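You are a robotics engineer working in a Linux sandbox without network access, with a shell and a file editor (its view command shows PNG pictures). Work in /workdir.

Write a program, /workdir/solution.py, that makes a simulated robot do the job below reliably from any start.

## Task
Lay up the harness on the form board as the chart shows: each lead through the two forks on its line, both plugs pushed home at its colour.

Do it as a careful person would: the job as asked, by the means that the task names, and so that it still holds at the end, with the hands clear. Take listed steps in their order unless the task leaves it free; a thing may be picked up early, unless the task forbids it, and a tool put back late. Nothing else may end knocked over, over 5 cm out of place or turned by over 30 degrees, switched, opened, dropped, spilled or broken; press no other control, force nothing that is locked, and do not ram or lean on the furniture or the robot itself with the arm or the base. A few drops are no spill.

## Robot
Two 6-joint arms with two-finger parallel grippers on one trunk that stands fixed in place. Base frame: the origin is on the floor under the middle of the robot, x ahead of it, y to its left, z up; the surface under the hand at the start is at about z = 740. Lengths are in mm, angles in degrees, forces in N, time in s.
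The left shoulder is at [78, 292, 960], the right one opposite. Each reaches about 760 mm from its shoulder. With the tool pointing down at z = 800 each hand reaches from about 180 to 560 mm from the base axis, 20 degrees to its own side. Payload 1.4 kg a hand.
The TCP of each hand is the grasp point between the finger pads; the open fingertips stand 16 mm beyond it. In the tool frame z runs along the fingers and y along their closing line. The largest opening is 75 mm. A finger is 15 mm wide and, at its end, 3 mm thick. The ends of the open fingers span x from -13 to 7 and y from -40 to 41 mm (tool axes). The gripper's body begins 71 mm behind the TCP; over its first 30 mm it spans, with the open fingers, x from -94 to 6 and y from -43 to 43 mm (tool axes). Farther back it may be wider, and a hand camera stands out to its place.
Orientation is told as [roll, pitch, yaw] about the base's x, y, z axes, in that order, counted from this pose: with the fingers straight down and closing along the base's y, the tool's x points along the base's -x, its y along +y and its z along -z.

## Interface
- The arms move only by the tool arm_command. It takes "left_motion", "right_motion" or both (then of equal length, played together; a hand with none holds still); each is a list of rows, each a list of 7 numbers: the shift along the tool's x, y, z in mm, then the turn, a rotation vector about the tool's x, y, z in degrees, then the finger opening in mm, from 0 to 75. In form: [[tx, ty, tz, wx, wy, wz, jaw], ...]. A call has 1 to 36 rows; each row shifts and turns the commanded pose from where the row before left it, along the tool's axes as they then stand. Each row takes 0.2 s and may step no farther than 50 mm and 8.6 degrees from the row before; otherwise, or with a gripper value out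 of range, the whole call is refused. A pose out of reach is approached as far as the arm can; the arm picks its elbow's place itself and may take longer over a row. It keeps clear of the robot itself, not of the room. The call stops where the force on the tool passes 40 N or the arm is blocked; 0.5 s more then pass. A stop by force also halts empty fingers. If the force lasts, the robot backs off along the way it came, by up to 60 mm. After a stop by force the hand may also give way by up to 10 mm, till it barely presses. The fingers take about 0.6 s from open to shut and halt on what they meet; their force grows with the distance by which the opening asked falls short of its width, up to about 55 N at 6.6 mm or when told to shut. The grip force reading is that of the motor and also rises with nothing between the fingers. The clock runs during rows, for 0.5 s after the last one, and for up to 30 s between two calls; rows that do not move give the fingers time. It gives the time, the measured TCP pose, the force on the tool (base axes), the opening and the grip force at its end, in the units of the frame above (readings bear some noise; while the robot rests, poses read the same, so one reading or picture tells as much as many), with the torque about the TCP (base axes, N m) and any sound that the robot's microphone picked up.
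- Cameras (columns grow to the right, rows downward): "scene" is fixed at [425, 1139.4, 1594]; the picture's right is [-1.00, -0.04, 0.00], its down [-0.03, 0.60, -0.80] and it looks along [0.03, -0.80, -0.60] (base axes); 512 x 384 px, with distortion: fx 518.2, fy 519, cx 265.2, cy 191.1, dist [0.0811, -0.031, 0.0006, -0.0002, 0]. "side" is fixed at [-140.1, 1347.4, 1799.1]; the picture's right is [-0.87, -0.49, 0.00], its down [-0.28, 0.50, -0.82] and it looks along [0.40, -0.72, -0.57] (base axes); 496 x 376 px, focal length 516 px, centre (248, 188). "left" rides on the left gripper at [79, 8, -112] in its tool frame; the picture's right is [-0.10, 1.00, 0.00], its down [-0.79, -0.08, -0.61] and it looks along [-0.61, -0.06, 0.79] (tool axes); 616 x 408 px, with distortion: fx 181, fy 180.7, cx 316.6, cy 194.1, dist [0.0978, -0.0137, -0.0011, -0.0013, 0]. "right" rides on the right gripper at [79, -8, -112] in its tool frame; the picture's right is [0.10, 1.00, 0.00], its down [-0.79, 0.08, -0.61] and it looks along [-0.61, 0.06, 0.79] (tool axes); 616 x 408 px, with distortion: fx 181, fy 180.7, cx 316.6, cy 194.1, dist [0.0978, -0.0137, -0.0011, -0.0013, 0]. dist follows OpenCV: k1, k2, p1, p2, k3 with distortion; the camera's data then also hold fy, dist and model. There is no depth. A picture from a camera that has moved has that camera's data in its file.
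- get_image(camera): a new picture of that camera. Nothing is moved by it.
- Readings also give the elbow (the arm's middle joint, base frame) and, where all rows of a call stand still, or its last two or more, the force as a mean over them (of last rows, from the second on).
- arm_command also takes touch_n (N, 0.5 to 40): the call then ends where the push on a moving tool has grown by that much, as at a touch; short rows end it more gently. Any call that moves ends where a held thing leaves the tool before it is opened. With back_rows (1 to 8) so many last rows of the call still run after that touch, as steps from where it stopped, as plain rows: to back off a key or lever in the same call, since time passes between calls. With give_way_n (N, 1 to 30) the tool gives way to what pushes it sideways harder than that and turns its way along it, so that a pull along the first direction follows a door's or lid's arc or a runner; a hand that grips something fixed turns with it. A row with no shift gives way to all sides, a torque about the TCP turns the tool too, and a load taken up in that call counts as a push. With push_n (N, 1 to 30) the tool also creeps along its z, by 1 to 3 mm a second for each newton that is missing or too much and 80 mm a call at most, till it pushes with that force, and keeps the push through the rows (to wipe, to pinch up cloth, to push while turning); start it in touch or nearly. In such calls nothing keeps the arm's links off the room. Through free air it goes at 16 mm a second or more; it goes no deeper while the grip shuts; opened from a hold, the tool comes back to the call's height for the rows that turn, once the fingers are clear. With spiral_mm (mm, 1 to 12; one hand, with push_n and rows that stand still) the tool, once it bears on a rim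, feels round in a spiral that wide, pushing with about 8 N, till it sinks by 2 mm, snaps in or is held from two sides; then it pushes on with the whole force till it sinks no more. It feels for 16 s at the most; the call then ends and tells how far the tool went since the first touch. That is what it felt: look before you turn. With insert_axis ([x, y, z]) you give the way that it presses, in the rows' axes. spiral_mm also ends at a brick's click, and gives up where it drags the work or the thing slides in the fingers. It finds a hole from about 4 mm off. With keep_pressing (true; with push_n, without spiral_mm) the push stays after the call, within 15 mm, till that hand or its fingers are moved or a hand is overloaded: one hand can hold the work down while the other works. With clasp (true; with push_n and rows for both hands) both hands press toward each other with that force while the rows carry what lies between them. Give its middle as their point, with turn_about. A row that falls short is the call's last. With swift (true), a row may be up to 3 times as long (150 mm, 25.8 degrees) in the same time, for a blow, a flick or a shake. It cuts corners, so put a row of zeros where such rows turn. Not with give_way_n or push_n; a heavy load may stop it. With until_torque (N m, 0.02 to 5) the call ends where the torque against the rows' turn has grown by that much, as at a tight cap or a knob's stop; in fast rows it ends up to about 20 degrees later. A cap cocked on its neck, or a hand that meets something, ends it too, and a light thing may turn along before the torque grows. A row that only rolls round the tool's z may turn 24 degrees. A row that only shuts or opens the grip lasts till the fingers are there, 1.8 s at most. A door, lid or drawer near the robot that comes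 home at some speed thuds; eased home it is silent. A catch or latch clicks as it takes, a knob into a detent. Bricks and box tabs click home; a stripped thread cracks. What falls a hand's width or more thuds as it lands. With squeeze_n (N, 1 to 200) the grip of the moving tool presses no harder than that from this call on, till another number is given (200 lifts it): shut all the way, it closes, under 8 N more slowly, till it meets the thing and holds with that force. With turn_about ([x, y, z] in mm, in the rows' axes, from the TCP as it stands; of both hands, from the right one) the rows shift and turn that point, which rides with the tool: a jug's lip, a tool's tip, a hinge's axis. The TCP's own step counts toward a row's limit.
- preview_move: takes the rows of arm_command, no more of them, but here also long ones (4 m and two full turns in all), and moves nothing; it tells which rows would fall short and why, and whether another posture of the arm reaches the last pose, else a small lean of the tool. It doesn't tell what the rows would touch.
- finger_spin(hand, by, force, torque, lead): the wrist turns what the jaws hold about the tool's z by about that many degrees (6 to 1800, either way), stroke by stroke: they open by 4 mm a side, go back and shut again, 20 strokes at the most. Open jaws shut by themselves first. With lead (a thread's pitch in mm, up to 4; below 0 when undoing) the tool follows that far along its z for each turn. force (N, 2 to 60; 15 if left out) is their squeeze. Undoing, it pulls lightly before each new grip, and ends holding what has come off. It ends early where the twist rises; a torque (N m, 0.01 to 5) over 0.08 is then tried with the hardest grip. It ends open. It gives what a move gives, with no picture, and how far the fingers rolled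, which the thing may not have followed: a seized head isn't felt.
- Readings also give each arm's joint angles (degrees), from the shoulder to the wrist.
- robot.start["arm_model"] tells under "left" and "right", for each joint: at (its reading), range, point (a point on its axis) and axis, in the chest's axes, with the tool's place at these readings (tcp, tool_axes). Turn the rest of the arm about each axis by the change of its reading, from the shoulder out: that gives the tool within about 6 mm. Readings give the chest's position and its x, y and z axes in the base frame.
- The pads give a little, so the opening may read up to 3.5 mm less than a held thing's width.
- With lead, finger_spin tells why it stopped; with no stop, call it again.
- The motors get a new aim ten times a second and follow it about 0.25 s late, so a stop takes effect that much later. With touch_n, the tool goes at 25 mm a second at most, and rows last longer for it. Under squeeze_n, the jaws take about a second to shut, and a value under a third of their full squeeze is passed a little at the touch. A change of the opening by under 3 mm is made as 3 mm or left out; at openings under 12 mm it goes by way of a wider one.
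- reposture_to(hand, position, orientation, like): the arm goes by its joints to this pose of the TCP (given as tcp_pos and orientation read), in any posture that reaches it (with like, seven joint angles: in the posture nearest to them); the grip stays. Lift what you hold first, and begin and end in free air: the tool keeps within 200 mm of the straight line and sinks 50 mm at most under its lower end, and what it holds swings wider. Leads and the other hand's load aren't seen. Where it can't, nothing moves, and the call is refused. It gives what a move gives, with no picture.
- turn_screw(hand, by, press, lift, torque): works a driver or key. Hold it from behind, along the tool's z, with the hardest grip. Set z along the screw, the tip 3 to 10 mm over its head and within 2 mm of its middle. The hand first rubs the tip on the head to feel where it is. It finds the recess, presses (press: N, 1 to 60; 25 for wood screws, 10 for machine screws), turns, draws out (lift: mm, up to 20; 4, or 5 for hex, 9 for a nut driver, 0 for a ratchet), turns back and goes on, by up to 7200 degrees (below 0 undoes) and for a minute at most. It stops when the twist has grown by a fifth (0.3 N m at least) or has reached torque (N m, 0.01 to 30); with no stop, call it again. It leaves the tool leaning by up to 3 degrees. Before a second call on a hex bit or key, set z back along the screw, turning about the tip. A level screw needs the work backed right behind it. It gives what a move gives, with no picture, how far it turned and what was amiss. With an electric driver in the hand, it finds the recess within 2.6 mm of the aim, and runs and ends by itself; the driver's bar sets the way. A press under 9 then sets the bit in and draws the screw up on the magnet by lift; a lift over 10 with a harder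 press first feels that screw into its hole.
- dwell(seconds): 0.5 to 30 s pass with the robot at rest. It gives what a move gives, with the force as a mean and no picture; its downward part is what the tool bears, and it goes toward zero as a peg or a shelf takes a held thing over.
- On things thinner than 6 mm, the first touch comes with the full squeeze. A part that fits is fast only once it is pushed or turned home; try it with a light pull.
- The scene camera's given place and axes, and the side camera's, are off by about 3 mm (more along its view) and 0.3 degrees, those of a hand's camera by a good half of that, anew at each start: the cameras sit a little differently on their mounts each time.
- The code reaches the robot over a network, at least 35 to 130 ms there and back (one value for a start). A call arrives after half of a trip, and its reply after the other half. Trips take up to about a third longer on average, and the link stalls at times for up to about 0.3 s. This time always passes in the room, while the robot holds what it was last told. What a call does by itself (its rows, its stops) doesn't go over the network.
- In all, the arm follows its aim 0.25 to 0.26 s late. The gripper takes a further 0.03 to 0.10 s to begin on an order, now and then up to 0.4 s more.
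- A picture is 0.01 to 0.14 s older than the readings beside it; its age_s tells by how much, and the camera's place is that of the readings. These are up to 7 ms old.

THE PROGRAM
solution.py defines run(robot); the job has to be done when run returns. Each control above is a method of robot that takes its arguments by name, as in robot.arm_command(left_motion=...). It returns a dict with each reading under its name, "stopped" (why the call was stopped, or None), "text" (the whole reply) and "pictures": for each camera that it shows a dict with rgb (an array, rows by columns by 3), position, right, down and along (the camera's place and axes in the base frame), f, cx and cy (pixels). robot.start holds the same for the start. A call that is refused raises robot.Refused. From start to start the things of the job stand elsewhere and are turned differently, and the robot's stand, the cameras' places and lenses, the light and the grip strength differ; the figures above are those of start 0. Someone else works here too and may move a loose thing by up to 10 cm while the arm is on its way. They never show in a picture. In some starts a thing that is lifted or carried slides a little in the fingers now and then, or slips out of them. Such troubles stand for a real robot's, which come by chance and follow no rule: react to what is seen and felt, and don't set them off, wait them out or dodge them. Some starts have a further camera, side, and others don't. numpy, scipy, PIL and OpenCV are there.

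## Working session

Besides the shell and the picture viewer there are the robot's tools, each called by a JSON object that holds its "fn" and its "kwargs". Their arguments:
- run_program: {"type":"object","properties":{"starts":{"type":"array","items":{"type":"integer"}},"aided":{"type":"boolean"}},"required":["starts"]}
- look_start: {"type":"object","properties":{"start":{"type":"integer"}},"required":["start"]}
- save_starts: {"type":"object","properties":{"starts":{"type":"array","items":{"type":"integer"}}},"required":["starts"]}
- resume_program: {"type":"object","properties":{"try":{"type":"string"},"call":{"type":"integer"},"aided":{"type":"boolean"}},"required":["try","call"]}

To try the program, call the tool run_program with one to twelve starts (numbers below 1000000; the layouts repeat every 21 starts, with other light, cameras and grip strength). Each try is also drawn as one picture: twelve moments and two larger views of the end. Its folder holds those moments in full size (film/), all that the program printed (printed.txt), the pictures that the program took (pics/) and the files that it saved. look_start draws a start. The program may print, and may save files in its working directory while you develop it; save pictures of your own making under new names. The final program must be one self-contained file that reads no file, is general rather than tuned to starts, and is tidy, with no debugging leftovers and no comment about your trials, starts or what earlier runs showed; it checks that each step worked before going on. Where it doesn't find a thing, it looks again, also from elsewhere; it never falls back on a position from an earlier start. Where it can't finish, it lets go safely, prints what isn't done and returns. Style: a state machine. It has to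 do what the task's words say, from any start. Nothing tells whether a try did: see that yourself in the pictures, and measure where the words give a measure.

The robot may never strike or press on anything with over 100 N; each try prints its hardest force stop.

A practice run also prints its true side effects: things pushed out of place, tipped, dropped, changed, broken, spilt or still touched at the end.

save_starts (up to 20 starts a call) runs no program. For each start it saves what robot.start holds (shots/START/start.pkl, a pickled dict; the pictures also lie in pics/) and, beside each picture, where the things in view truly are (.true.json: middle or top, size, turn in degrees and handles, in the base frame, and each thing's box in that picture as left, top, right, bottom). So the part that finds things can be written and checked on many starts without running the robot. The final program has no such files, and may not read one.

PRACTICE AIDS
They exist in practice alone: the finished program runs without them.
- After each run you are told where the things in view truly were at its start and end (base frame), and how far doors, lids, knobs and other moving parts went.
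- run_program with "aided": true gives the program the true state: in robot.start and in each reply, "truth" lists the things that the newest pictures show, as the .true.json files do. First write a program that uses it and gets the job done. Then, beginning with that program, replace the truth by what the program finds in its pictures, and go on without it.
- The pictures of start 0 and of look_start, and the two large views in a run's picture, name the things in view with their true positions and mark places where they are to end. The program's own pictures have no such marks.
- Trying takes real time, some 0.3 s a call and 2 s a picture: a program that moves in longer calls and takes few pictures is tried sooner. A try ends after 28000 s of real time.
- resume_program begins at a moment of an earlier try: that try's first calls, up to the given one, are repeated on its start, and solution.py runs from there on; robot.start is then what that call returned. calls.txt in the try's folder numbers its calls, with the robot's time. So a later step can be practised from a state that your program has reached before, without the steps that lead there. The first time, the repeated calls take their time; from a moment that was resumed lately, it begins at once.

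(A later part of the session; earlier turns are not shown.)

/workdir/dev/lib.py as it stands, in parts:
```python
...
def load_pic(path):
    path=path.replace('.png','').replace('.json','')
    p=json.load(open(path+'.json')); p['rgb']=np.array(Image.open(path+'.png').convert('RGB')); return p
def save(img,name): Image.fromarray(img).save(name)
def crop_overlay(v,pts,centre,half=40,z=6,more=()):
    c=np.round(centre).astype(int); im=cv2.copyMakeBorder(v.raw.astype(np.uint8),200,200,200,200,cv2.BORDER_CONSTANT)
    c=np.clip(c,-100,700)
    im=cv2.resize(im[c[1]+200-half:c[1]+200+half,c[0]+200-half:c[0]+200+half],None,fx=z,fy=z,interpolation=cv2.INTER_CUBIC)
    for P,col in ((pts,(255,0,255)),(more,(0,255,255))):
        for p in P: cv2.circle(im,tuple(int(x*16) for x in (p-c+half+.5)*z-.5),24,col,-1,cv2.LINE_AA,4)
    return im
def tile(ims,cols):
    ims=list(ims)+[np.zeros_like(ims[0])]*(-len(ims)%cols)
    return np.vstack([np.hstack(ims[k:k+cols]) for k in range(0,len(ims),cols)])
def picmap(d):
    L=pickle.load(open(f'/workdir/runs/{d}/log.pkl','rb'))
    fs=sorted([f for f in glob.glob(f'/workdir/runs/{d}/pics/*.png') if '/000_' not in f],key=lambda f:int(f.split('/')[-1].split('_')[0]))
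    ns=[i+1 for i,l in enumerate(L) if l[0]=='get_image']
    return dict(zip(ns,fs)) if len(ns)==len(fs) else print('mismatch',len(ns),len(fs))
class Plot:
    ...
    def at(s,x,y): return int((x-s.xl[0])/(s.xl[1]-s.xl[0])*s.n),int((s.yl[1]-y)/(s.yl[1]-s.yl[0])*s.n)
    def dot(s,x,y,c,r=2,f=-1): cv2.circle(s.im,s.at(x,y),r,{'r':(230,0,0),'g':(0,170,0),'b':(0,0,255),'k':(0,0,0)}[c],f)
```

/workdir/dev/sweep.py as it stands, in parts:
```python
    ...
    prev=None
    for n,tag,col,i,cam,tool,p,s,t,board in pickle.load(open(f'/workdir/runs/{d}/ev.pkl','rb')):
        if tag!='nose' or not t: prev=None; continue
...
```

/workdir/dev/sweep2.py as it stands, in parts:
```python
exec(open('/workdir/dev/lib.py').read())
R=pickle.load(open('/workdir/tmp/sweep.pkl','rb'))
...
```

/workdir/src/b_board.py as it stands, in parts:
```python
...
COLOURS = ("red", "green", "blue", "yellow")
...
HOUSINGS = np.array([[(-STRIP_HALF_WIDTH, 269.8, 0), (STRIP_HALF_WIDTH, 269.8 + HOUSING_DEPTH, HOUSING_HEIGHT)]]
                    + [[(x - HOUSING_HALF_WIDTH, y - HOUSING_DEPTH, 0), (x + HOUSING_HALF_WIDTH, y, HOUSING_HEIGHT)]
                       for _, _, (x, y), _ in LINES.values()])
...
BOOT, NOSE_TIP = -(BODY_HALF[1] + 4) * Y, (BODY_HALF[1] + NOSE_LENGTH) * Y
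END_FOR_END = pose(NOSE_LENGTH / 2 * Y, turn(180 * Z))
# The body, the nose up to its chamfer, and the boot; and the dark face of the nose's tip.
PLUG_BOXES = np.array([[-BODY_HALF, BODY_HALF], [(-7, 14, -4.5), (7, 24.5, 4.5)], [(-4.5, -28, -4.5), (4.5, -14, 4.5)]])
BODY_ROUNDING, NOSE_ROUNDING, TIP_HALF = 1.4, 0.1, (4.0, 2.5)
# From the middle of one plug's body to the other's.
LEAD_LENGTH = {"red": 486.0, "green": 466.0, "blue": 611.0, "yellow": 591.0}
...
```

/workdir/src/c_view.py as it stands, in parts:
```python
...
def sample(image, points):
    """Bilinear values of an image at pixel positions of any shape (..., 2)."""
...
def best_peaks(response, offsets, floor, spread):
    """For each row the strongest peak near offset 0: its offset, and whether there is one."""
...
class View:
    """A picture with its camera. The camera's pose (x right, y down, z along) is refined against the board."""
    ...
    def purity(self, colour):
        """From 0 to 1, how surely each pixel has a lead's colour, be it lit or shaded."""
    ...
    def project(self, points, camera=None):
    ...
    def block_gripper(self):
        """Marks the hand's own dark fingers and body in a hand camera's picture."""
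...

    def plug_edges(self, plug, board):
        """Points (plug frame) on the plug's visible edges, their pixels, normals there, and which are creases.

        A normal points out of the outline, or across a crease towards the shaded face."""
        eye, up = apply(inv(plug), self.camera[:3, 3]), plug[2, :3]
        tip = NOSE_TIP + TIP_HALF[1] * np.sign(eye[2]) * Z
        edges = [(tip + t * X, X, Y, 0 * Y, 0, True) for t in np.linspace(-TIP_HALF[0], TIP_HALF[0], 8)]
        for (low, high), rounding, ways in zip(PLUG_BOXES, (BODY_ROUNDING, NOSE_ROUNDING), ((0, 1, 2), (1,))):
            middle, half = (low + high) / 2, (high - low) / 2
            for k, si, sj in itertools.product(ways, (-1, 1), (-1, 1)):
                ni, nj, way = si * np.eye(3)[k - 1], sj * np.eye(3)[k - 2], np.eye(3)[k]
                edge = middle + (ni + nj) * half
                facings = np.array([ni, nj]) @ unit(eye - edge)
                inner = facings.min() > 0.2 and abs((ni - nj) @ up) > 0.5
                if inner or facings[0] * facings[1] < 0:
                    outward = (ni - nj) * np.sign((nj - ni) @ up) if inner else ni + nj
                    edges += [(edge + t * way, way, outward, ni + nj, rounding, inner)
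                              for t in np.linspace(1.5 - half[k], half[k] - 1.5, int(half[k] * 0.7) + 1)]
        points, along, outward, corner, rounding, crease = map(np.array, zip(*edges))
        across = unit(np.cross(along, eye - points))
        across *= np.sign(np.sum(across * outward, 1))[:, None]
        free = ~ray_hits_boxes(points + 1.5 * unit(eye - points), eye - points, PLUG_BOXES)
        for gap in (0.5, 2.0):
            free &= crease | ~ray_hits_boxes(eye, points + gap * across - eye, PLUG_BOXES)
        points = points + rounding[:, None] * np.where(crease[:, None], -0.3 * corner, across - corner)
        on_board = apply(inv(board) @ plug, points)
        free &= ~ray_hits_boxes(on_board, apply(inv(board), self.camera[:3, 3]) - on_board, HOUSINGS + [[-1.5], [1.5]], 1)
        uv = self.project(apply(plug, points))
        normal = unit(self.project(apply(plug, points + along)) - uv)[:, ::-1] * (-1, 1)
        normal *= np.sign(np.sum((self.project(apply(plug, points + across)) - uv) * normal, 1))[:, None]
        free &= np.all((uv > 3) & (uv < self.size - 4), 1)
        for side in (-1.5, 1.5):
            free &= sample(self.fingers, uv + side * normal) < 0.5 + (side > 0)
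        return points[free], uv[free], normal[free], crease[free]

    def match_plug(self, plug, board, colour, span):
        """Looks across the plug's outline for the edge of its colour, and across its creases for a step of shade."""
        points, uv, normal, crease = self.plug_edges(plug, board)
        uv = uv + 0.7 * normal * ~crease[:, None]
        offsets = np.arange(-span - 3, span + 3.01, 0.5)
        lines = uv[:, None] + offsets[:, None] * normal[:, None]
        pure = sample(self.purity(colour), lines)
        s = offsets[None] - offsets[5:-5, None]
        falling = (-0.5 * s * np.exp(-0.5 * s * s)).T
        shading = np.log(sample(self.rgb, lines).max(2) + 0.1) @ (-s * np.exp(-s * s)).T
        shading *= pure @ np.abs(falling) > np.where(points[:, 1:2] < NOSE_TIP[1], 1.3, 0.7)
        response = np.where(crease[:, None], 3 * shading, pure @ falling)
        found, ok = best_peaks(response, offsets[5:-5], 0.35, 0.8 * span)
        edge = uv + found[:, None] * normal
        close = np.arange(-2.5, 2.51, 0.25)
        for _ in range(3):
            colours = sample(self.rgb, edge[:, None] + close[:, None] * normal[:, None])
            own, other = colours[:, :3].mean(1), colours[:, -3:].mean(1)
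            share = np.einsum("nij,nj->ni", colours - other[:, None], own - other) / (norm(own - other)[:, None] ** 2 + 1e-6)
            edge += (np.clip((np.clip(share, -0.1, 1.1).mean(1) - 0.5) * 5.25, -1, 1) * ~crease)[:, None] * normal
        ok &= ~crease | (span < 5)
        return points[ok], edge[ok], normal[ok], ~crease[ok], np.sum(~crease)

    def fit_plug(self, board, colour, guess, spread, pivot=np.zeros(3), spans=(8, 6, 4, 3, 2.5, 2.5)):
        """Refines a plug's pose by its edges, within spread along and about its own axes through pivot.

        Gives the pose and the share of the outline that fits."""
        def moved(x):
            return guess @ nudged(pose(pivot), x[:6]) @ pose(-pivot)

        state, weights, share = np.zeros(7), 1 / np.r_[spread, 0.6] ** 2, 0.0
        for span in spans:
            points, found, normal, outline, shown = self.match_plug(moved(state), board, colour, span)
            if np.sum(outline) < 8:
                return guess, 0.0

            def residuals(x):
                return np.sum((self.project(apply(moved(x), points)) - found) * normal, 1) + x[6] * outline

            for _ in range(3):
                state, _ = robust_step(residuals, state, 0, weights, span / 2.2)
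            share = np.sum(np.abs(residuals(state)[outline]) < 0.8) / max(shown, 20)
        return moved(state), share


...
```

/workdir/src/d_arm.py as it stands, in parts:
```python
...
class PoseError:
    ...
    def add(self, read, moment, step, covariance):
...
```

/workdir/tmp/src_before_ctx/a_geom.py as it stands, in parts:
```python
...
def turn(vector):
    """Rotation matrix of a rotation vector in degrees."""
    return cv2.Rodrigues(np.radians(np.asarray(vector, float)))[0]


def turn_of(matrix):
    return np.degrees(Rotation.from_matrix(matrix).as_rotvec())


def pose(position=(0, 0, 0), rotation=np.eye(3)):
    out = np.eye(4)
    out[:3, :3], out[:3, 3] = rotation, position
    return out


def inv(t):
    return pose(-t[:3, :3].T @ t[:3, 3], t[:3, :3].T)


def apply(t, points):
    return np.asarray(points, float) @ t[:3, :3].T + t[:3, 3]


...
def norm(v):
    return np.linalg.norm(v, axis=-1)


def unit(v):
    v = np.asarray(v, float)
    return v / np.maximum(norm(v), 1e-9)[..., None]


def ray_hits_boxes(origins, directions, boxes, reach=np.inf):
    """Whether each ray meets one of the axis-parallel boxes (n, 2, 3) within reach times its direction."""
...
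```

View /workdir/tmp/m.png

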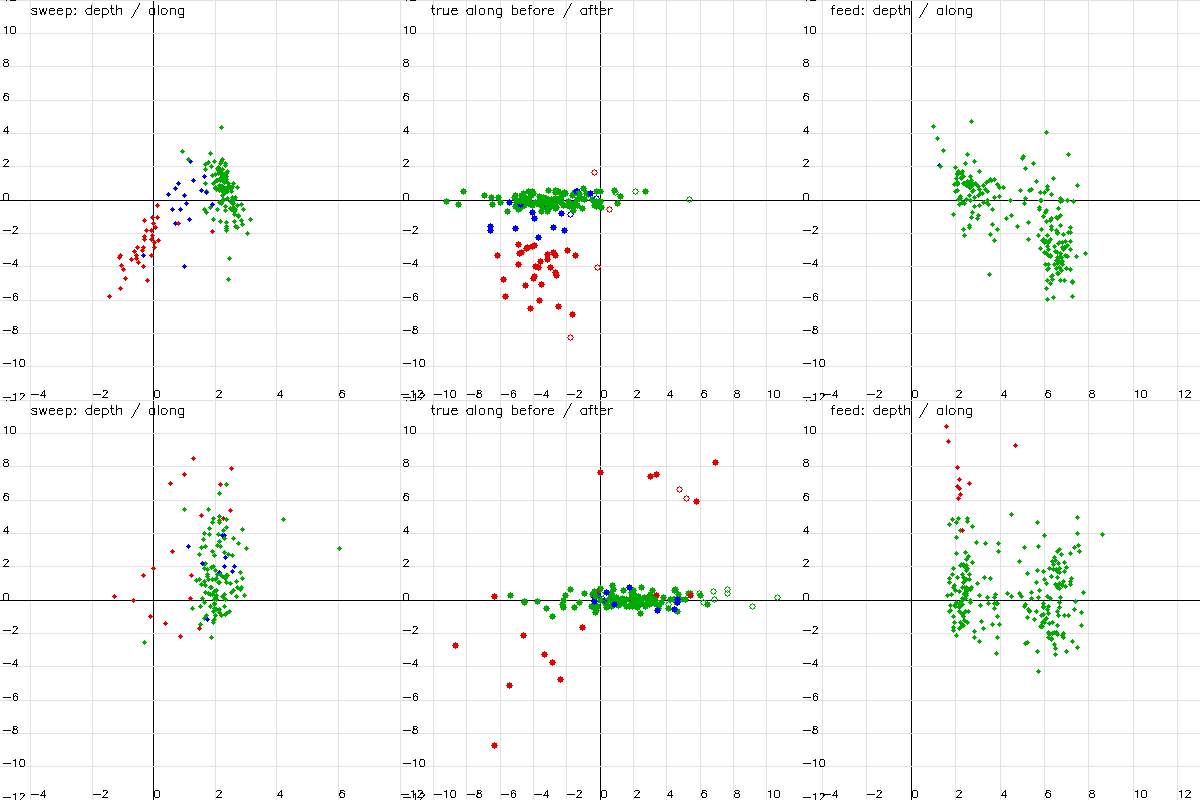

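```bash
cd /workdir && cat > dev/bias4.py <<'EOF'
exec(open('/workdir/dev/lib.py').read())
import os,inspect,textwrap
def tpose(t):
    R_=turn(t['yaw']*Z)@turn((t['tilt']-90)*X); return pose(np.array(t['centre'])-2*R_[:,1]+[0,0,.0],R_)
src=open('/workdir/src/c_view.py').read(); a=src.index('    def match_plug'); b=src.index('    def fit_plug'); base=textwrap.dedent(src[a:b])
V={'base':[], 'g2.2':[('colours = sample(self.rgb, edge','colours = sample(self.rgb**2.2, edge')],
   'g.5':[('colours = sample(self.rgb, edge','colours = sample(self.rgb**.5, edge')],
   'chroma':[('colours = sample(self.rgb, edge','colours = sample(self.rgb-self.rgb.mean(2,keepdims=True), edge')],
   'nocrease':[('ok &= ~crease | (span < 5)','ok &= ~crease')],
   'notip':[('ok &= ~crease | (span < 5)','ok &= ~crease | ((span < 5)&(points[:,1]<25))')],
   'onlytip':[('ok &= ~crease | (span < 5)','ok &= ~crease | ((span < 5)&(points[:,1]>25))')],
   }
F={}
for k,subs in V.items():
    s=base
    for o,n in subs: assert o in s; s=s.replace(o,n)
    g=dict(globals()); exec(s,g); F[k]=g['match_plug']
out={k:[] for k in V}; I=[]
for d in sorted(os.listdir('/workdir/runs')):
    if d[:3] not in sys.argv[1:]: continue
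    M=picmap(d); done=set()
    for n,tag,col,i,cam,tool,p,s,t,board in pickle.load(open(f'/workdir/runs/{d}/ev.pkl','rb')):
        if tag!='nose' or not t or s<0.7 or (col,i) in done: continue
        done.add((col,i))
        v=View(load_pic(M[n])); v.block_gripper(); v.camera=cam
        TB=pose([530,50*round(board[1,3]/50),752]); T=board@inv(TB)@tpose(t); tn=apply(T,NOSE_TIP); u=unit(tn-cam[:3,3]); I.append((i,COLOURS.index(col)))
        for k in V:
            View.match_plug=F[k]; q=p
            for _ in range(3): q,sh=v.fit_plug(board,col,q,(1,2,2,6,3,3),BOOT,(3,2.5))
            out[k].append(((apply(q,NOSE_TIP)-tn)@u,(apply(q,BOOT)-apply(T,BOOT))@u,sh))
I=np.array(I)
for k in V:
    A=np.array(out[k]); print(f'{k:9s}',*[f'arm{i} nose {A[I[:,0]==i,0].mean():5.2f}±{A[I[:,0]==i,0].std():.2f} boot {A[I[:,0]==i,1].mean():5.2f}±{A[I[:,0]==i,1].std():.2f}' for i in (0,1)],'rms',np.sqrt((A[:,0]**2).mean()).round(2),'share',A[:,2].mean().round(2))
EOF
time python3 dev/bias4.py 044 046
```

```text
base      arm0 nose  4.01±1.56 boot  1.56±0.88 arm1 nose -2.00±3.04 boot -0.88±1.98 rms 3.98 share 0.92
g2.2      arm0 nose  4.49±1.39 boot  2.14±0.94 arm1 nose -2.13±3.09 boot -0.48±1.90 rms 4.26 share 0.91
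g.5       arm0 nose  3.81±1.70 boot  1.29±1.03 arm1 nose -2.02±3.12 boot -1.08±2.12 rms 3.95 share 0.9
chroma    arm0 nose  3.79±1.53 boot  1.28±0.80 arm1 nose -1.78±3.05 boot -0.97±1.95 rms 3.82 share 0.94
nocrease  arm0 nose  1.65±2.49 boot  2.09±1.08 arm1 nose  0.49±2.60 boot  1.22±1.25 rms 2.82 share 0.93
notip     arm0 nose  4.15±2.39 boot  1.57±1.36 arm1 nose  0.78±2.20 boot  1.40±1.17 rms 3.77 share 0.92
onlytip   arm0 nose  1.50±2.79 boot  0.55±1.25 arm1 nose  0.70±2.69 boot  0.31±1.33 rms 2.98 share 0.93
real	1m14.826s
user	1m12.196s
sys	0m0.272s
```

```bash
cd /workdir && cat > dev/bias5.py <<'EOF'
exec(open('/workdir/dev/lib.py').read())
import os,collections
def tpose(t):
    R_=turn(t['yaw']*Z)@turn((t['tilt']-90)*X); return pose(np.array(t['centre'])-2*R_[:,1]+[0,0,.0],R_)
acc={0:collections.defaultdict(list),1:collections.defaultdict(list)}; ims={0:[],1:[]}
for d in sorted(os.listdir('/workdir/runs')):
    if d[:3] not in sys.argv[1:]: continue
    M=picmap(d); done=set()
    for n,tag,col,i,cam,tool,p,s,t,board in pickle.load(open(f'/workdir/runs/{d}/ev.pkl','rb')):
        if tag!='nose' or not t or s<0.7 or (col,i) in done: continue
        done.add((col,i))
        v=View(load_pic(M[n])); v.block_gripper(); v.camera=cam
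        TB=pose([530,50*round(board[1,3]/50),752]); T=board@inv(TB)@tpose(t)
        T=T@pose(rotation=turn(turn_of((inv(T)@p)[:3,:3])*Y))
        old=View.match_plug
        def mp(self,*a):
            r=old(self,*a); return tuple(x[r[3]] for x in r[:4])+(r[4],)
        View.match_plug=mp; S2,sh=v.fit_plug(board,col,T,(1,1,0.01,0.01,1,3)); View.match_plug=old
        pts,found,nn,outl,_=v.match_plug(S2,board,col,2.5)
        r=np.sum((found-v.project(apply(S2,pts)))*nn,1); per=collections.defaultdict(list)
        for P,x,o in zip(pts,r,outl):
            kind='tip' if P[1]>25.5 else 'noseside%+d'%np.sign(P[0]) if P[1]>15.2 else 'front' if P[1]>12.7 else 'rear' if P[1]<-12.7 else 'side%+d'%np.sign(P[0])
            per[('out' if o else 'crease',kind,int(np.sign(P[2])))].append(x)
        for key in per: acc[i][key].append(np.median(per[key]))
        if len(ims[i])<8 and col in('green','yellow'): ims[i].append(crop_overlay(v,v.project(apply(S2,pts)),v.project(S2[:3,3]+5*S2[:3,1]),27,6,found))
for key in sorted(set(acc[0])|set(acc[1])):
    if len(acc[0][key])+len(acc[1][key])>10: print(f'{str(key):32s}',*[f'{np.median(acc[i][key]):6.2f} ±{np.std(acc[i][key]):.2f} ({len(acc[i][key]):3d})' if acc[i][key] else '       -          ' for i in (0,1)])
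save(tile(ims[0][:4]+ims[1][:4],4),'/workdir/tmp/m.png')
EOF
python3 dev/bias5.py 044 046
```

```text
('crease', 'front', 1)             0.89 ±0.33 ( 83)  -0.44 ±0.61 ( 81)
('crease', 'noseside+1', 1)             -             0.91 ±0.49 ( 15)
('crease', 'noseside-1', 1)        0.56 ±0.39 ( 13)        -          
('crease', 'side+1', 1)                 -            -0.34 ±0.84 ( 11)
('crease', 'tip', 1)               0.10 ±0.28 ( 78)   0.29 ±0.51 ( 67)
('out', 'front', -1)              -0.34 ±0.23 ( 83)  -0.40 ±0.36 ( 83)
('out', 'front', 1)               -0.43 ±0.17 ( 83)  -0.46 ±0.38 ( 83)
('out', 'noseside+1', -1)         -0.15 ±0.12 ( 20)  -0.24 ±0.29 ( 39)
('out', 'noseside+1', 1)          -0.02 ±0.25 ( 63)  -0.07 ±0.22 ( 42)
('out', 'noseside-1', -1)         -0.25 ±0.21 ( 41)  -0.20 ±0.64 ( 17)
('out', 'noseside-1', 1)          -0.17 ±0.15 ( 41)   0.02 ±0.48 ( 64)
('out', 'rear', -1)               -0.36 ±0.86 ( 39)  -0.56 ±0.75 ( 42)
('out', 'rear', 1)                -0.39 ±0.12 ( 83)  -0.43 ±0.30 ( 83)
('out', 'side+1', -1)             -0.15 ±0.28 ( 20)  -0.47 ±0.34 ( 40)
('out', 'side+1', 1)              -0.20 ±0.15 ( 83)  -0.04 ±0.16 ( 45)
('out', 'side-1', -1)             -0.16 ±0.21 ( 42)  -0.13 ±0.27 ( 18)
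('out', 'side-1', 1)              -0.10 ±0.15 ( 44)  -0.19 ±0.52 ( 79)
```

View /workdir/tmp/m.png

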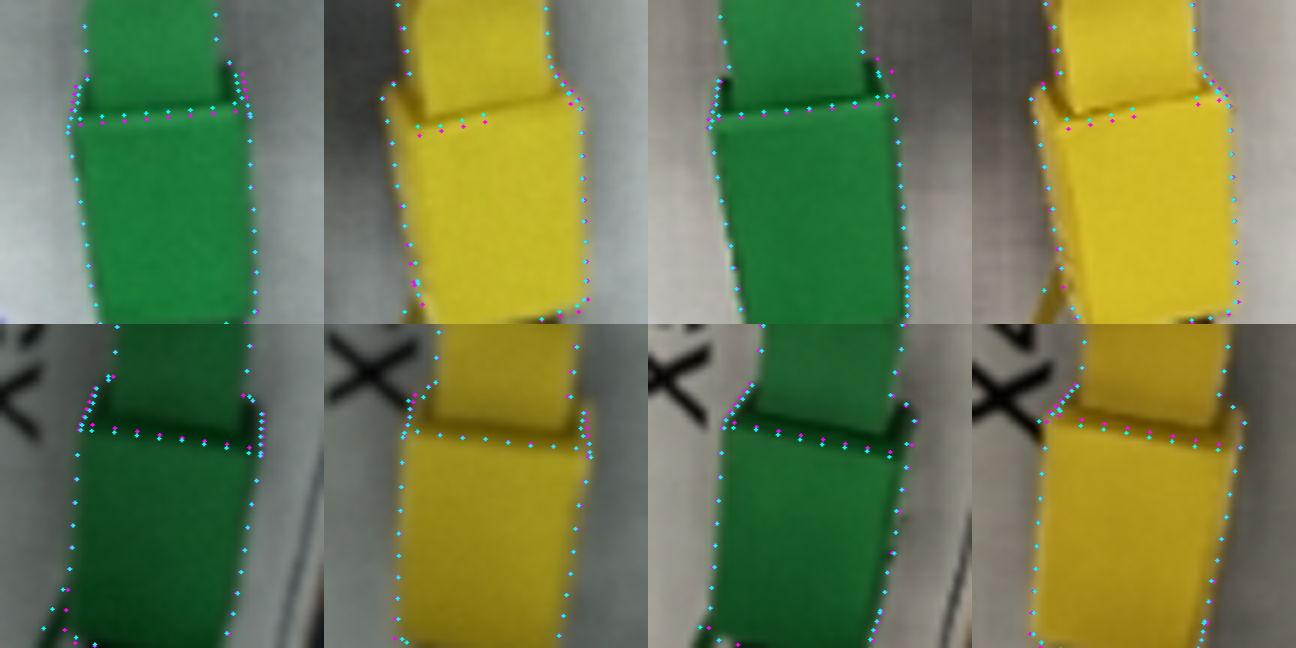

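```bash
cd /workdir && cat > dev/bias6.py <<'EOF'
exec(open('/workdir/dev/lib.py').read())
import os,collections
def tpose(t):
    R_=turn(t['yaw']*Z)@turn((t['tilt']-90)*X); return pose(np.array(t['centre'])-2*R_[:,1]+[0,0,.0],R_)
P=[]
for d in sorted(os.listdir('/workdir/runs')):
    if d[:3] not in sys.argv[1:]: continue
    M=picmap(d); done=set()
    for n,tag,col,i,cam,tool,p,s,t,board in pickle.load(open(f'/workdir/runs/{d}/ev.pkl','rb')):
        if tag!='nose' or not t or s<0.7 or (col,i) in done: continue
        done.add((col,i))
        v=View(load_pic(M[n])); v.block_gripper(); v.camera=cam
        TB=pose([530,50*round(board[1,3]/50),752]); T=board@inv(TB)@tpose(t)
        T=T@pose(rotation=turn(turn_of((inv(T)@p)[:3,:3])*Y))
        old=View.match_plug
        def mp(self,*a):
            r=old(self,*a); return tuple(x[r[3]] for x in r[:4])+(r[4],)
        View.match_plug=mp; S2,sh=v.fit_plug(board,col,T,(1,1,0.01,0.01,1,3)); View.match_plug=old
        pts,uv,nn,cr=v.plug_edges(S2,board); m=cr&(pts[:,1]>12)&(pts[:,1]<15)&(np.abs(pts[:,0])<5.5)
        if m.sum()<2: continue
        off=np.arange(-7,8.01,.5); prof=np.log(sample(v.rgb,uv[m,None]+off[:,None]*nn[m,None]).max(2)+.1).mean(0)
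        j=(v.project(apply(S2,[0,14,4.5]))-v.project(apply(S2,pts[m].mean(0)*(0,1,1))))@nn[m].mean(0)
        P.append((i,col,prof-prof[:6].mean(),j))
ax=[[Plot((-7,8),(-7,3),f'arm {i} {c}',330) for c in COLOURS] for i in (0,1)]
for i,col,prof,j in P:
    a=ax[i][COLOURS.index(col)]; cv2.polylines(a.im,[np.array([a.at(x,10*y) for x,y in zip(off,prof)])],False,tuple(int(k) for k in np.random.randint(0,200,3))); a.dot(j,2,'r')
save(tile([p.im for r in ax for p in r],4),'/workdir/tmp/m.png')
EOF
python3 dev/bias6.py 044 046
```

```text
(no output)
```

View /workdir/tmp/m.png

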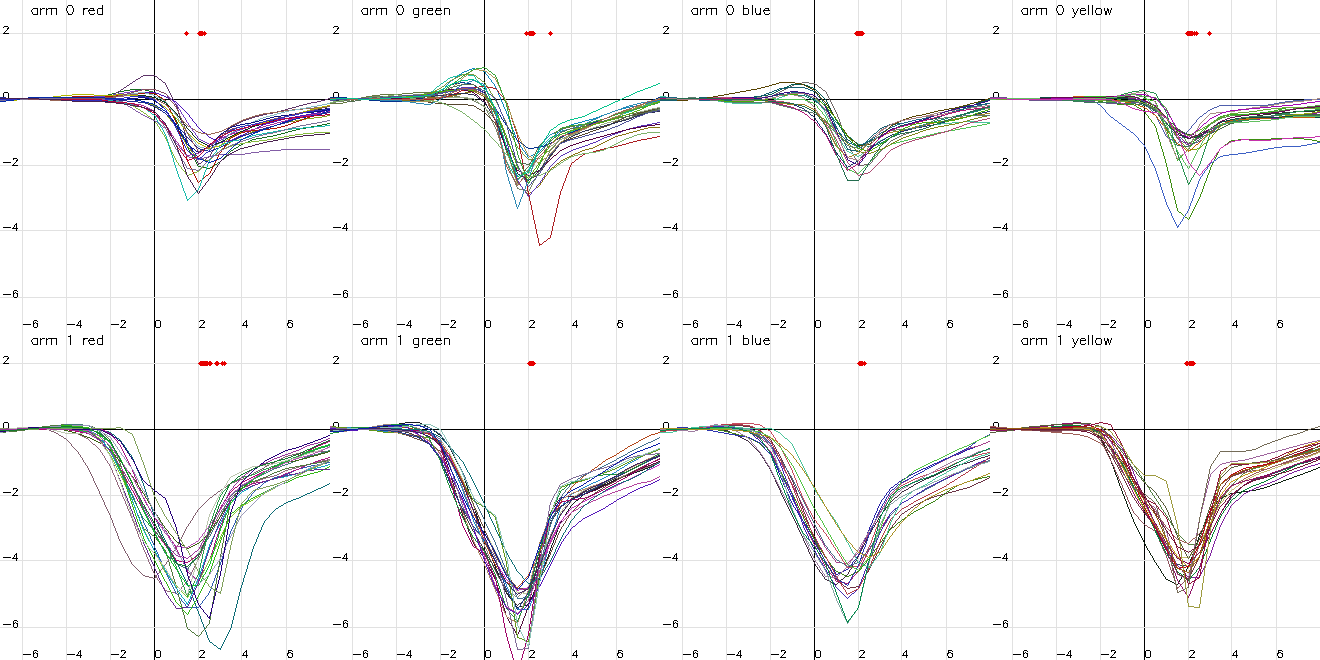

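```bash
cd /workdir && cp src/c_view.py tmp/c_view_old.py && python3 - <<'EOF'
s=open('src/c_view.py').read()
a=s.index('    def plug_edges'); b=s.index('    def fit_plug')
new='''    def plug_edges(self, plug, board):
        """Points (plug frame) on the plug's visible edges, their pixels, normals there, and which are on its outline.

        The others are where the nose begins and where its dark tip does. A normal points outwards or forwards."""
        eye = apply(inv(plug), self.camera[:3, 3])
        edges = [(np.array([x, y, z * np.sign(eye[2])]), X, Y, 0 * Y, 0, False)
                 for half, y, z in NOSE_LINES for x in np.linspace(-half, half, 8)]
        for (low, high), rounding, ways in zip(PLUG_BOXES, (BODY_ROUNDING, NOSE_ROUNDING), ((0, 1, 2), (1,))):
            middle, half = (low + high) / 2, (high - low) / 2
            for k, si, sj in itertools.product(ways, (-1, 1), (-1, 1)):
                ni, nj, way = si * np.eye(3)[k - 1], sj * np.eye(3)[k - 2], np.eye(3)[k]
                edge = middle + (ni + nj) * half
                if (ni @ (eye - edge)) * (nj @ (eye - edge)) < 0:
                    edges += [(edge + t * way, way, ni + nj, ni + nj, rounding, True)
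                              for t in np.linspace(1.5 - half[k], half[k] - 1.5, int(half[k] * 0.7) + 1)]
        points, along, outward, corner, rounding, outline = map(np.array, zip(*edges))
        across = unit(np.cross(along, eye - points))
        across *= np.sign(np.sum(across * outward, 1))[:, None]
        free = ~ray_hits_boxes(points + 1.5 * unit(eye - points), eye - points, PLUG_BOXES)
        for gap in (0.5, 2.0):
            free &= ~outline | ~ray_hits_boxes(eye, points + gap * across - eye, PLUG_BOXES)
        points = points + rounding[:, None] * (across - corner)
        on_board = apply(inv(board) @ plug, points)
        free &= ~ray_hits_boxes(on_board, apply(inv(board), self.camera[:3, 3]) - on_board, HOUSINGS + [[-1.5], [1.5]], 1)
        uv = self.project(apply(plug, points))
        normal = unit(self.project(apply(plug, points + along)) - uv)[:, ::-1] * (-1, 1)
        normal *= np.sign(np.sum((self.project(apply(plug, points + across)) - uv) * normal, 1))[:, None]
        free &= np.all((uv > 3) & (uv < self.size - 4), 1)
        for side in (-1.5, 1.5):
            free &= sample(self.fingers, uv + side * normal) < 0.5 + (side > 0)
        return points[free], uv[free], normal[free], outline[free]

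    def match_plug(self, plug, board, colour, span):
        """Looks across the plug's outline for the edge of its colour, and across its nose for the shade at both ends."""
        points, uv, normal, outline = self.plug_edges(plug, board)
        uv = uv + 0.7 * normal * outline[:, None]
        offsets = np.arange(-span - 3, span + 3.01, 0.5)
        lines = uv[:, None] + offsets[:, None] * normal[:, None]
        pure, light = sample(self.purity(colour), lines), np.log(sample(self.rgb, lines).max(2) + 0.1)
        s = offsets[None] - offsets[5:-5, None]
        falling, dip = (-0.5 * s * np.exp(-0.5 * s * s)).T, ((2 * s * s - 1) * np.exp(-s * s)).T
        at_tip = points[:, 1:2] > NOSE_TIP[1] - 1
        shading = np.where(at_tip, light @ (-s * np.exp(-s * s)).T, 3 * light @ (dip - dip.mean(0)))
        shading *= pure @ np.abs(falling) > np.where(at_tip, 0.7, 1.3)
        found, ok = best_peaks(np.where(outline[:, None], pure @ falling, 3 * shading), offsets[5:-5], 0.35, 0.8 * span)
        edge = uv + found[:, None] * normal
        close = np.arange(-2.5, 2.51, 0.25)
        for _ in range(3):
            colours = sample(self.rgb, edge[:, None] + close[:, None] * normal[:, None])
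            own, other = colours[:, :3].mean(1), colours[:, -3:].mean(1)
            share = np.einsum("nij,nj->ni", colours - other[:, None], own - other) / (norm(own - other)[:, None] ** 2 + 1e-6)
            edge += (np.clip((np.clip(share, -0.1, 1.1).mean(1) - 0.5) * 5.25, -1, 1) * outline)[:, None] * normal
        ok &= outline | (span < 5)
        return points[ok], edge[ok], normal[ok], outline[ok], np.sum(outline)

'''
open('src/c_view.py','w').write(s[:a]+new+s[b:])
s=open('src/b_board.py').read()
s=s.replace('''# The body, the nose up to its chamfer, and the boot; and the dark face of the nose's tip.''','''# The body, the nose up to its chamfer, and the boot.''')
s=s.replace('''BODY_ROUNDING, NOSE_ROUNDING, TIP_HALF = 1.4, 0.1, (4.0, 2.5)
''','''BODY_ROUNDING, NOSE_ROUNDING = 1.4, 0.1
# Half the length, y and z of the dark line at the nose's root and of the edge of its dark tip.
NOSE_LINES = ((5.5, 14.0, 5.0), (4.0, 26.0, 2.5))
''')
open('src/b_board.py','w').write(s)
EOF
cat > dev/bias7.py <<'EOF'
exec(open('/workdir/dev/lib.py').read())
import os,collections
def tpose(t):
    R_=turn(t['yaw']*Z)@turn((t['tilt']-90)*X); return pose(np.array(t['centre'])-2*R_[:,1]+[0,0,.0],R_)
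acc={0:collections.defaultdict(list),1:collections.defaultdict(list)}; out=[]
for d in sorted(os.listdir('/workdir/runs')):
    if d[:3] not in sys.argv[1:]: continue
    M=picmap(d); done=set()
    for n,tag,col,i,cam,tool,p,s,t,board in pickle.load(open(f'/workdir/runs/{d}/ev.pkl','rb')):
        if tag!='nose' or not t or s<0.7 or (col,i) in done: continue
        done.add((col,i))
        v=View(load_pic(M[n])); v.block_gripper(); v.camera=cam
        TB=pose([530,50*round(board[1,3]/50),752]); T=board@inv(TB)@tpose(t); tn=apply(T,NOSE_TIP); u=unit(tn-cam[:3,3])
        q=p
        for _ in range(3): q,sh=v.fit_plug(board,col,q,(1,2,2,6,3,3),BOOT,(3,2.5))
        out.append((i,(apply(q,NOSE_TIP)-tn)@u,(apply(q,BOOT)-apply(T,BOOT))@u,sh,COLOURS.index(col)))
        T=T@pose(rotation=turn(turn_of((inv(T)@p)[:3,:3])*Y))
        old=View.match_plug
        def mp(self,*a):
            r=old(self,*a); return tuple(x[r[3]] for x in r[:4])+(r[4],)
        View.match_plug=mp; S2,sh=v.fit_plug(board,col,T,(1,1,0.01,0.01,1,3)); View.match_plug=old
        pts,found,nn,outl,_=v.match_plug(S2,board,col,2.5)
        r=np.sum((found-v.project(apply(S2,pts)))*nn,1); per=collections.defaultdict(list)
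        for P,x,o in zip(pts,r,outl):
            if not o: per['tip' if P[1]>25 else 'root'].append(x)
        for key in per: acc[i][key].append(np.median(per[key]))
for key in sorted(set(acc[0])|set(acc[1])):
    print(f'{str(key):8s}',*[f'{np.median(acc[i][key]):6.2f} ±{np.std(acc[i][key]):.2f} ({len(acc[i][key]):3d})' for i in (0,1)])
A=np.array(out); print(*[f'arm{i} nose {A[A[:,0]==i,1].mean():5.2f}±{A[A[:,0]==i,1].std():.2f} boot {A[A[:,0]==i,2].mean():5.2f}±{A[A[:,0]==i,2].std():.2f}' for i in (0,1)],'rms',np.sqrt((A[:,1]**2).mean()).round(2),'share',A[:,3].mean().round(2))
for c in range(4): print(COLOURS[c],*[f'{A[(A[:,0]==i)&(A[:,4]==c),1].mean():5.2f}±{A[(A[:,0]==i)&(A[:,4]==c),1].std():.2f}' for i in (0,1)])
EOF
python3 dev/bias7.py 044 046
```

```text
root       0.05 ±0.27 ( 83)  -0.26 ±0.46 ( 83)
tip        0.10 ±0.28 ( 78)   0.29 ±0.51 ( 67)
arm0 nose  0.03±1.23 boot -0.05±0.69 arm1 nose -1.96±1.83 boot -0.86±1.53 rms 2.08 share 0.92
red -0.04±1.09 -2.43±1.82
green  0.51±1.03 -1.09±1.63
blue  0.57±0.86 -2.13±2.18
yellow -0.92±1.29 -2.23±1.27
```

```bash
cd /workdir && python3 - <<'EOF'
s=open('dev/bias4.py').read()
a=s.index("V={'base'"); b=s.index('F={}')
s=s[:a]+'''V={'base':[], 
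   'notip':[('ok &= outline | (span < 5)','ok &= outline | ((span < 5)&(points[:,1]<25))')],
   'rise.4':[('((2 * s * s - 1) * np.exp(-s * s)).T','((2 * s * s - 1 + 0.4*s) * np.exp(-s * s)).T')],
   'rise1':[('((2 * s * s - 1) * np.exp(-s * s)).T','((2 * s * s - 1 + 1*s) * np.exp(-s * s)).T')],
   'narrow':[('((2 * s * s - 1) * np.exp(-s * s)).T','((3 * s * s - 1) * np.exp(-1.5*s * s)).T')],
   'lin':[('np.log(sample(self.rgb, lines).max(2) + 0.1)','2.5*np.log(sample(self.rgb, lines).max(2) + 1.1)')],
   'log0':[('np.log(sample(self.rgb, lines).max(2) + 0.1)','np.log(sample(self.rgb, lines).max(2) + 0.02)')],
   }
'''+s[b:]
open('dev/bias4.py','w').write(s)
EOF
python3 dev/bias4.py 044 046
```

```text
base      arm0 nose  0.03±1.23 boot -0.05±0.69 arm1 nose -1.96±1.83 boot -0.86±1.53 rms 2.08 share 0.92
notip     arm0 nose  2.70±1.93 boot  1.91±1.23 arm1 nose  0.80±2.01 boot  1.29±1.13 rms 2.8 share 0.93
rise.4    arm0 nose  1.16±1.37 boot  0.44±0.71 arm1 nose -0.66±1.68 boot -0.27±1.38 rms 1.8 share 0.92
rise1     arm0 nose  2.71±1.62 boot  1.08±0.75 arm1 nose  0.74±1.63 boot  0.32±1.16 rms 2.56 share 0.92
narrow    arm0 nose -0.18±1.19 boot -0.16±0.68 arm1 nose -1.72±1.75 boot -0.76±1.48 rms 1.93 share 0.92
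lin       arm0 nose  0.71±1.18 boot  0.47±0.65 arm1 nose -1.42±1.61 boot -0.45±1.34 rms 1.8 share 0.92
log0      arm0 nose -0.17±1.25 boot -0.22±0.70 arm1 nose -2.12±1.89 boot -0.98±1.58 rms 2.2 share 0.92
```

```bash
cd /workdir && python3 - <<'EOF'
s=open('dev/bias4.py').read()
a=s.index("V={'base'"); b=s.index('F={}')
s=s[:a]+'''D='((2 * s * s - 1) * np.exp(-s * s)).T'; L='np.log(sample(self.rgb, lines).max(2) + 0.1)'
V={'lin1.5':[(L,'1.5*sample(self.rgb, lines).max(2)')],
   'lin2':[(L,'2*sample(self.rgb, lines).max(2)')],
   'lin1.5n':[(L,'1.5*sample(self.rgb, lines).max(2)'),(D,'((3 * s * s - 1) * np.exp(-1.5*s * s)).T')],
   'lin2n':[(L,'2*sample(self.rgb, lines).max(2)'),(D,'((3 * s * s - 1) * np.exp(-1.5*s * s)).T')],
   'lin3n':[(L,'3*sample(self.rgb, lines).max(2)'),(D,'((3 * s * s - 1) * np.exp(-1.5*s * s)).T')],
   'mean3n':[(L,'3*sample(self.rgb, lines).mean(2)'),(D,'((3 * s * s - 1) * np.exp(-1.5*s * s)).T')],
   }
'''+s[b:]
open('dev/bias4.py','w').write(s)
EOF
python3 dev/bias4.py 044 046
```

```text
lin1.5    arm0 nose  1.05±1.15 boot  0.74±0.62 arm1 nose -1.13±1.50 boot -0.21±1.24 rms 1.72 share 0.92
lin2      arm0 nose  1.05±1.15 boot  0.74±0.62 arm1 nose -1.09±1.60 boot -0.18±1.28 rms 1.76 share 0.92
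lin1.5n   arm0 nose  0.83±1.10 boot  0.64±0.60 arm1 nose -0.87±1.42 boot -0.09±1.17 rms 1.53 share 0.92
lin2n     arm0 nose  0.83±1.10 boot  0.64±0.59 arm1 nose -0.82±1.54 boot -0.05±1.22 rms 1.57 share 0.92
lin3n     arm0 nose  0.83±1.10 boot  0.64±0.59 arm1 nose -0.81±1.57 boot -0.04±1.23 rms 1.58 share 0.92
mean3n    arm0 nose  1.08±1.21 boot  0.86±0.67 arm1 nose -0.29±2.00 boot  0.39±1.77 rms 1.83 share 0.92
```

```bash
cd /workdir && python3 - <<'EOF'
def sub(path, old, new):
    s=open(path).read(); assert s.count(old)==1,(path,old,s.count(old)); open(path,'w').write(s.replace(old,new))
sub('src/c_view.py','np.log(sample(self.rgb, lines).max(2) + 0.1)','sample(self.rgb, lines).max(2)')
sub('src/c_view.py','((2 * s * s - 1) * np.exp(-s * s)).T','((3 * s * s - 1) * np.exp(-1.5 * s * s)).T')
sub('src/c_view.py','pure @ falling, 3 * shading)','pure @ falling, 4.5 * shading)')
EOF
grep -v ' ~ ' runs/046_start32/trace.txt | awk '{n=($1=="#")?$2:$1} n>=228 && n<=348' | grep -v 'STATE\|hang' | cut -c1-150; python3 - <<'EOF'
import pickle
for n,tag,col,i,cam,tool,p,s,t,board in pickle.load(open('/workdir/runs/046_start32/ev.pkl','rb')):
    if tag=='sight' and col=='red' and i==1 and t: print(n,t['centre'],t['yaw'],t['tilt'],t.get('size'))
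EOF
```

```text
231 found rB [365.1 -61.7 747.5] -110.0 False
231 plan rB False 5/0
233 sight rB (27, 27) 0.75  err [ 0.4 -0.5  3.1] y178 p0 4.1
233 plan rB False False
238 hold rA (83, 84) 1.00 boot [ 7.8 -0.5  8.7] [14.7  2.1 -1.1] w 4.9 err [ 3.4 -5.9  0.7] y-4 p-0
241 hold rA (206, 209) 1.00 boot [ 7.6 -0.4  8.8] [14.6  0.6 -0.6] w 4.9 err [ 0.1 -1.4 -1.3] y-1 p-3
245 found rB [365.1 -58.7 747.5] -120.0 False
245 plan rB True -25/0
247 sight rB (189, 191) 0.95  err [-0.7  0.3 -0.4] y-180 p-0 0.7
247 plan rB False False
252 hold rA (83, 84) 1.00 boot [ 8.  -0.5  8.7] [14.7  2.1 -1. ] w 4.9 err [ 3.1 -4.9  1.5] y-2 p-0
255 hold rA (210, 211) 1.00 boot [ 7.7 -0.4  8.8] [14.6  0.3 -0.5] w 4.9 err [ 0.7 -0.9 -1.4] y-1 p-3
259 found rB [365.1 -62.2 747.5] -100.0 False
259 plan rB False 30/10
261 sight rB (37, 37) 0.93  err [1.3 0.2 8.9] y179 p-0 4.7
261 plan rB False False
   # 264 None [] thud
266 hold rA (82, 83) 0.77 boot [10.  -1.1  8.6] [14.7 -1.4  1.6] w 2.3 err [ 4.  -6.3  0.6] y173 p0
269 hold rA (208, 211) 0.81 boot [10.  -1.2  8.6] [14.9 -1.7  1.7] w 2.3 err [-0.1 -1.1 -1.6] y0 p-4
273 found rB [368.  -51.7 747.5] -120.0 False
273 plan rB True -25/0
275 sight rB (189, 192) 0.93  err [-0.3 -0.3 -3.2] y-180 p-0 0.7
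277 sight rB (82, 83) 0.86  err [-0.4 -2.1 -1.6] y-178 p-1 1.2
278 low rB [ 1.2  0.3 -1. ]
282 shut rB (99, 103) 0.00 boot [ 1.5 -0.4 11. ] [-26.    0.4  -3.3] w 0.0 err [ -6.  -21.6 -13. ] y156 p-45 [-1.8 -1.9  4.3]
284 plan rB False 10/0
286 sight rB (18, 18) 0.66  err [-2.2 -2.4 -4.1] y167 p23 2.0
286 plan rB False False
291 moving  [ 0.3 -1.  -1.3]
292 hold rA (83, 84) 0.77 boot [10.2 -1.2  8.6] [15.  -0.6  1.9] w 2.3 err [ 2.  -5.8 -0.3] y173 p1
295 hold rA (208, 212) 0.79 boot [10.1 -1.2  8.6] [15.3 -1.2  1.8] w 2.3 err [-0.5 -0.6 -1.5] y0 p-4
299 found rB [373.1 -78.2 747.5] -50.0 False
299 plan rB False False
304 hold rA (85, 86) 0.79 boot [10.3 -1.1  8.6] [15.2  0.3  1.9] w 2.3 err [ 3.4 -5.4  0.1] y173 p1
307 hold rA (207, 209) 0.81 boot [10.  -1.1  8.6] [15.4 -0.9  1.8] w 2.3 err [-0.5 -1.2 -1.6] y0 p-3
311 found rB [373.1 -81.2 747.5] -30.0 False
311 plan rB False False
316 hold rA (82, 83) 0.77 boot [10.3 -1.   8.6] [15.4 -0.1  2.1] w 2.3 err [ 3.  -4.5  0.7] y174 p1
319 hold rA (206, 210) 0.79 boot [ 9.7 -0.9  8.6] [15.8 -2.5  2. ] w 2.3 err [-0.1 -1.6 -1. ] y1 p-5
323 found rB [370.6 -80.7 747.5] -50.0 False
323 plan rB False False
328 hold rA (82, 83) 0.79 boot [10.1 -0.9  8.7] [16.1 -1.4  2.2] w 2.3 err [ 3.2 -4.8  0.5] y173 p1
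331 hold rA (207, 212) 0.79 boot [ 9.9 -0.9  8.7] [16.4 -2.1  2.5] w 2.3 err [-0.5 -1.2 -1.5] y1 p-4
335 found rB [368.1 -74.7 747.5] -70.0 False
335 plan rB False False
340 hold rA (81, 82) 0.79 boot [10.4 -0.9  8.7] [16.4 -0.   2.6] w 2.0 err [ 1.6 -4.8  0.1] y172 p0
343 hold rA (207, 212) 0.79 boot [ 9.9 -0.7  8.8] [16.9 -1.6  2.6] w 2.3 err [ 0.1 -1.3 -0.5] y1 p-4
36 [353.0, -56.0, 747.0] 172.0 90 [20.0, 15.0, 48.0]
38 [353.0, -56.0, 747.0] 172.0 90 [20.0, 15.0, 48.0]
233 [361.0, -66.0, 749.0] 97.0 90 [20.0, 15.0, 48.0]
247 [363.0, -67.0, 749.0] 98.0 90 [20.0, 15.0, 48.0]
261 [363.0, -65.0, 749.0] 99.0 90 [20.0, 15.0, 48.0]
275 [367.0, -55.0, 751.0] 66.0 90 [20.0, 15.0, 48.0]
277 [367.0, -55.0, 751.0] 65.0 90 [20.0, 15.0, 48.0]
286 [399.0, -28.0, 755.0] 129.0 67 [20.0, 15.0, 48.0]
571 [354.0, -68.0, 751.0] 93.0 90 [20.0, 15.0, 48.0]
586 [358.0, -66.0, 750.0] 96.0 90 [20.0, 15.0, 48.0]
601 [357.0, -66.0, 751.0] 96.0 90 [20.0, 15.0, 48.0]
615 [355.0, -64.0, 751.0] 95.0 90 [20.0, 15.0, 48.0]
629 [364.0, -68.0, 749.0] 97.0 90 [20.0, 15.0, 48.0]
644 [358.0, -69.0, 749.0] 95.0 90 [20.0, 15.0, 48.0]
658 [359.0, -69.0, 749.0] 95.0 90 [20.0, 15.0, 48.0]
672 [359.0, -70.0, 749.0] 96.0 90 [20.0, 15.0, 48.0]
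698 [359.0, -67.0, 750.0] 97.0 90 [20.0, 15.0, 48.0]
712 [357.0, -66.0, 750.0] 96.0 90 [20.0, 15.0, 48.0]
```

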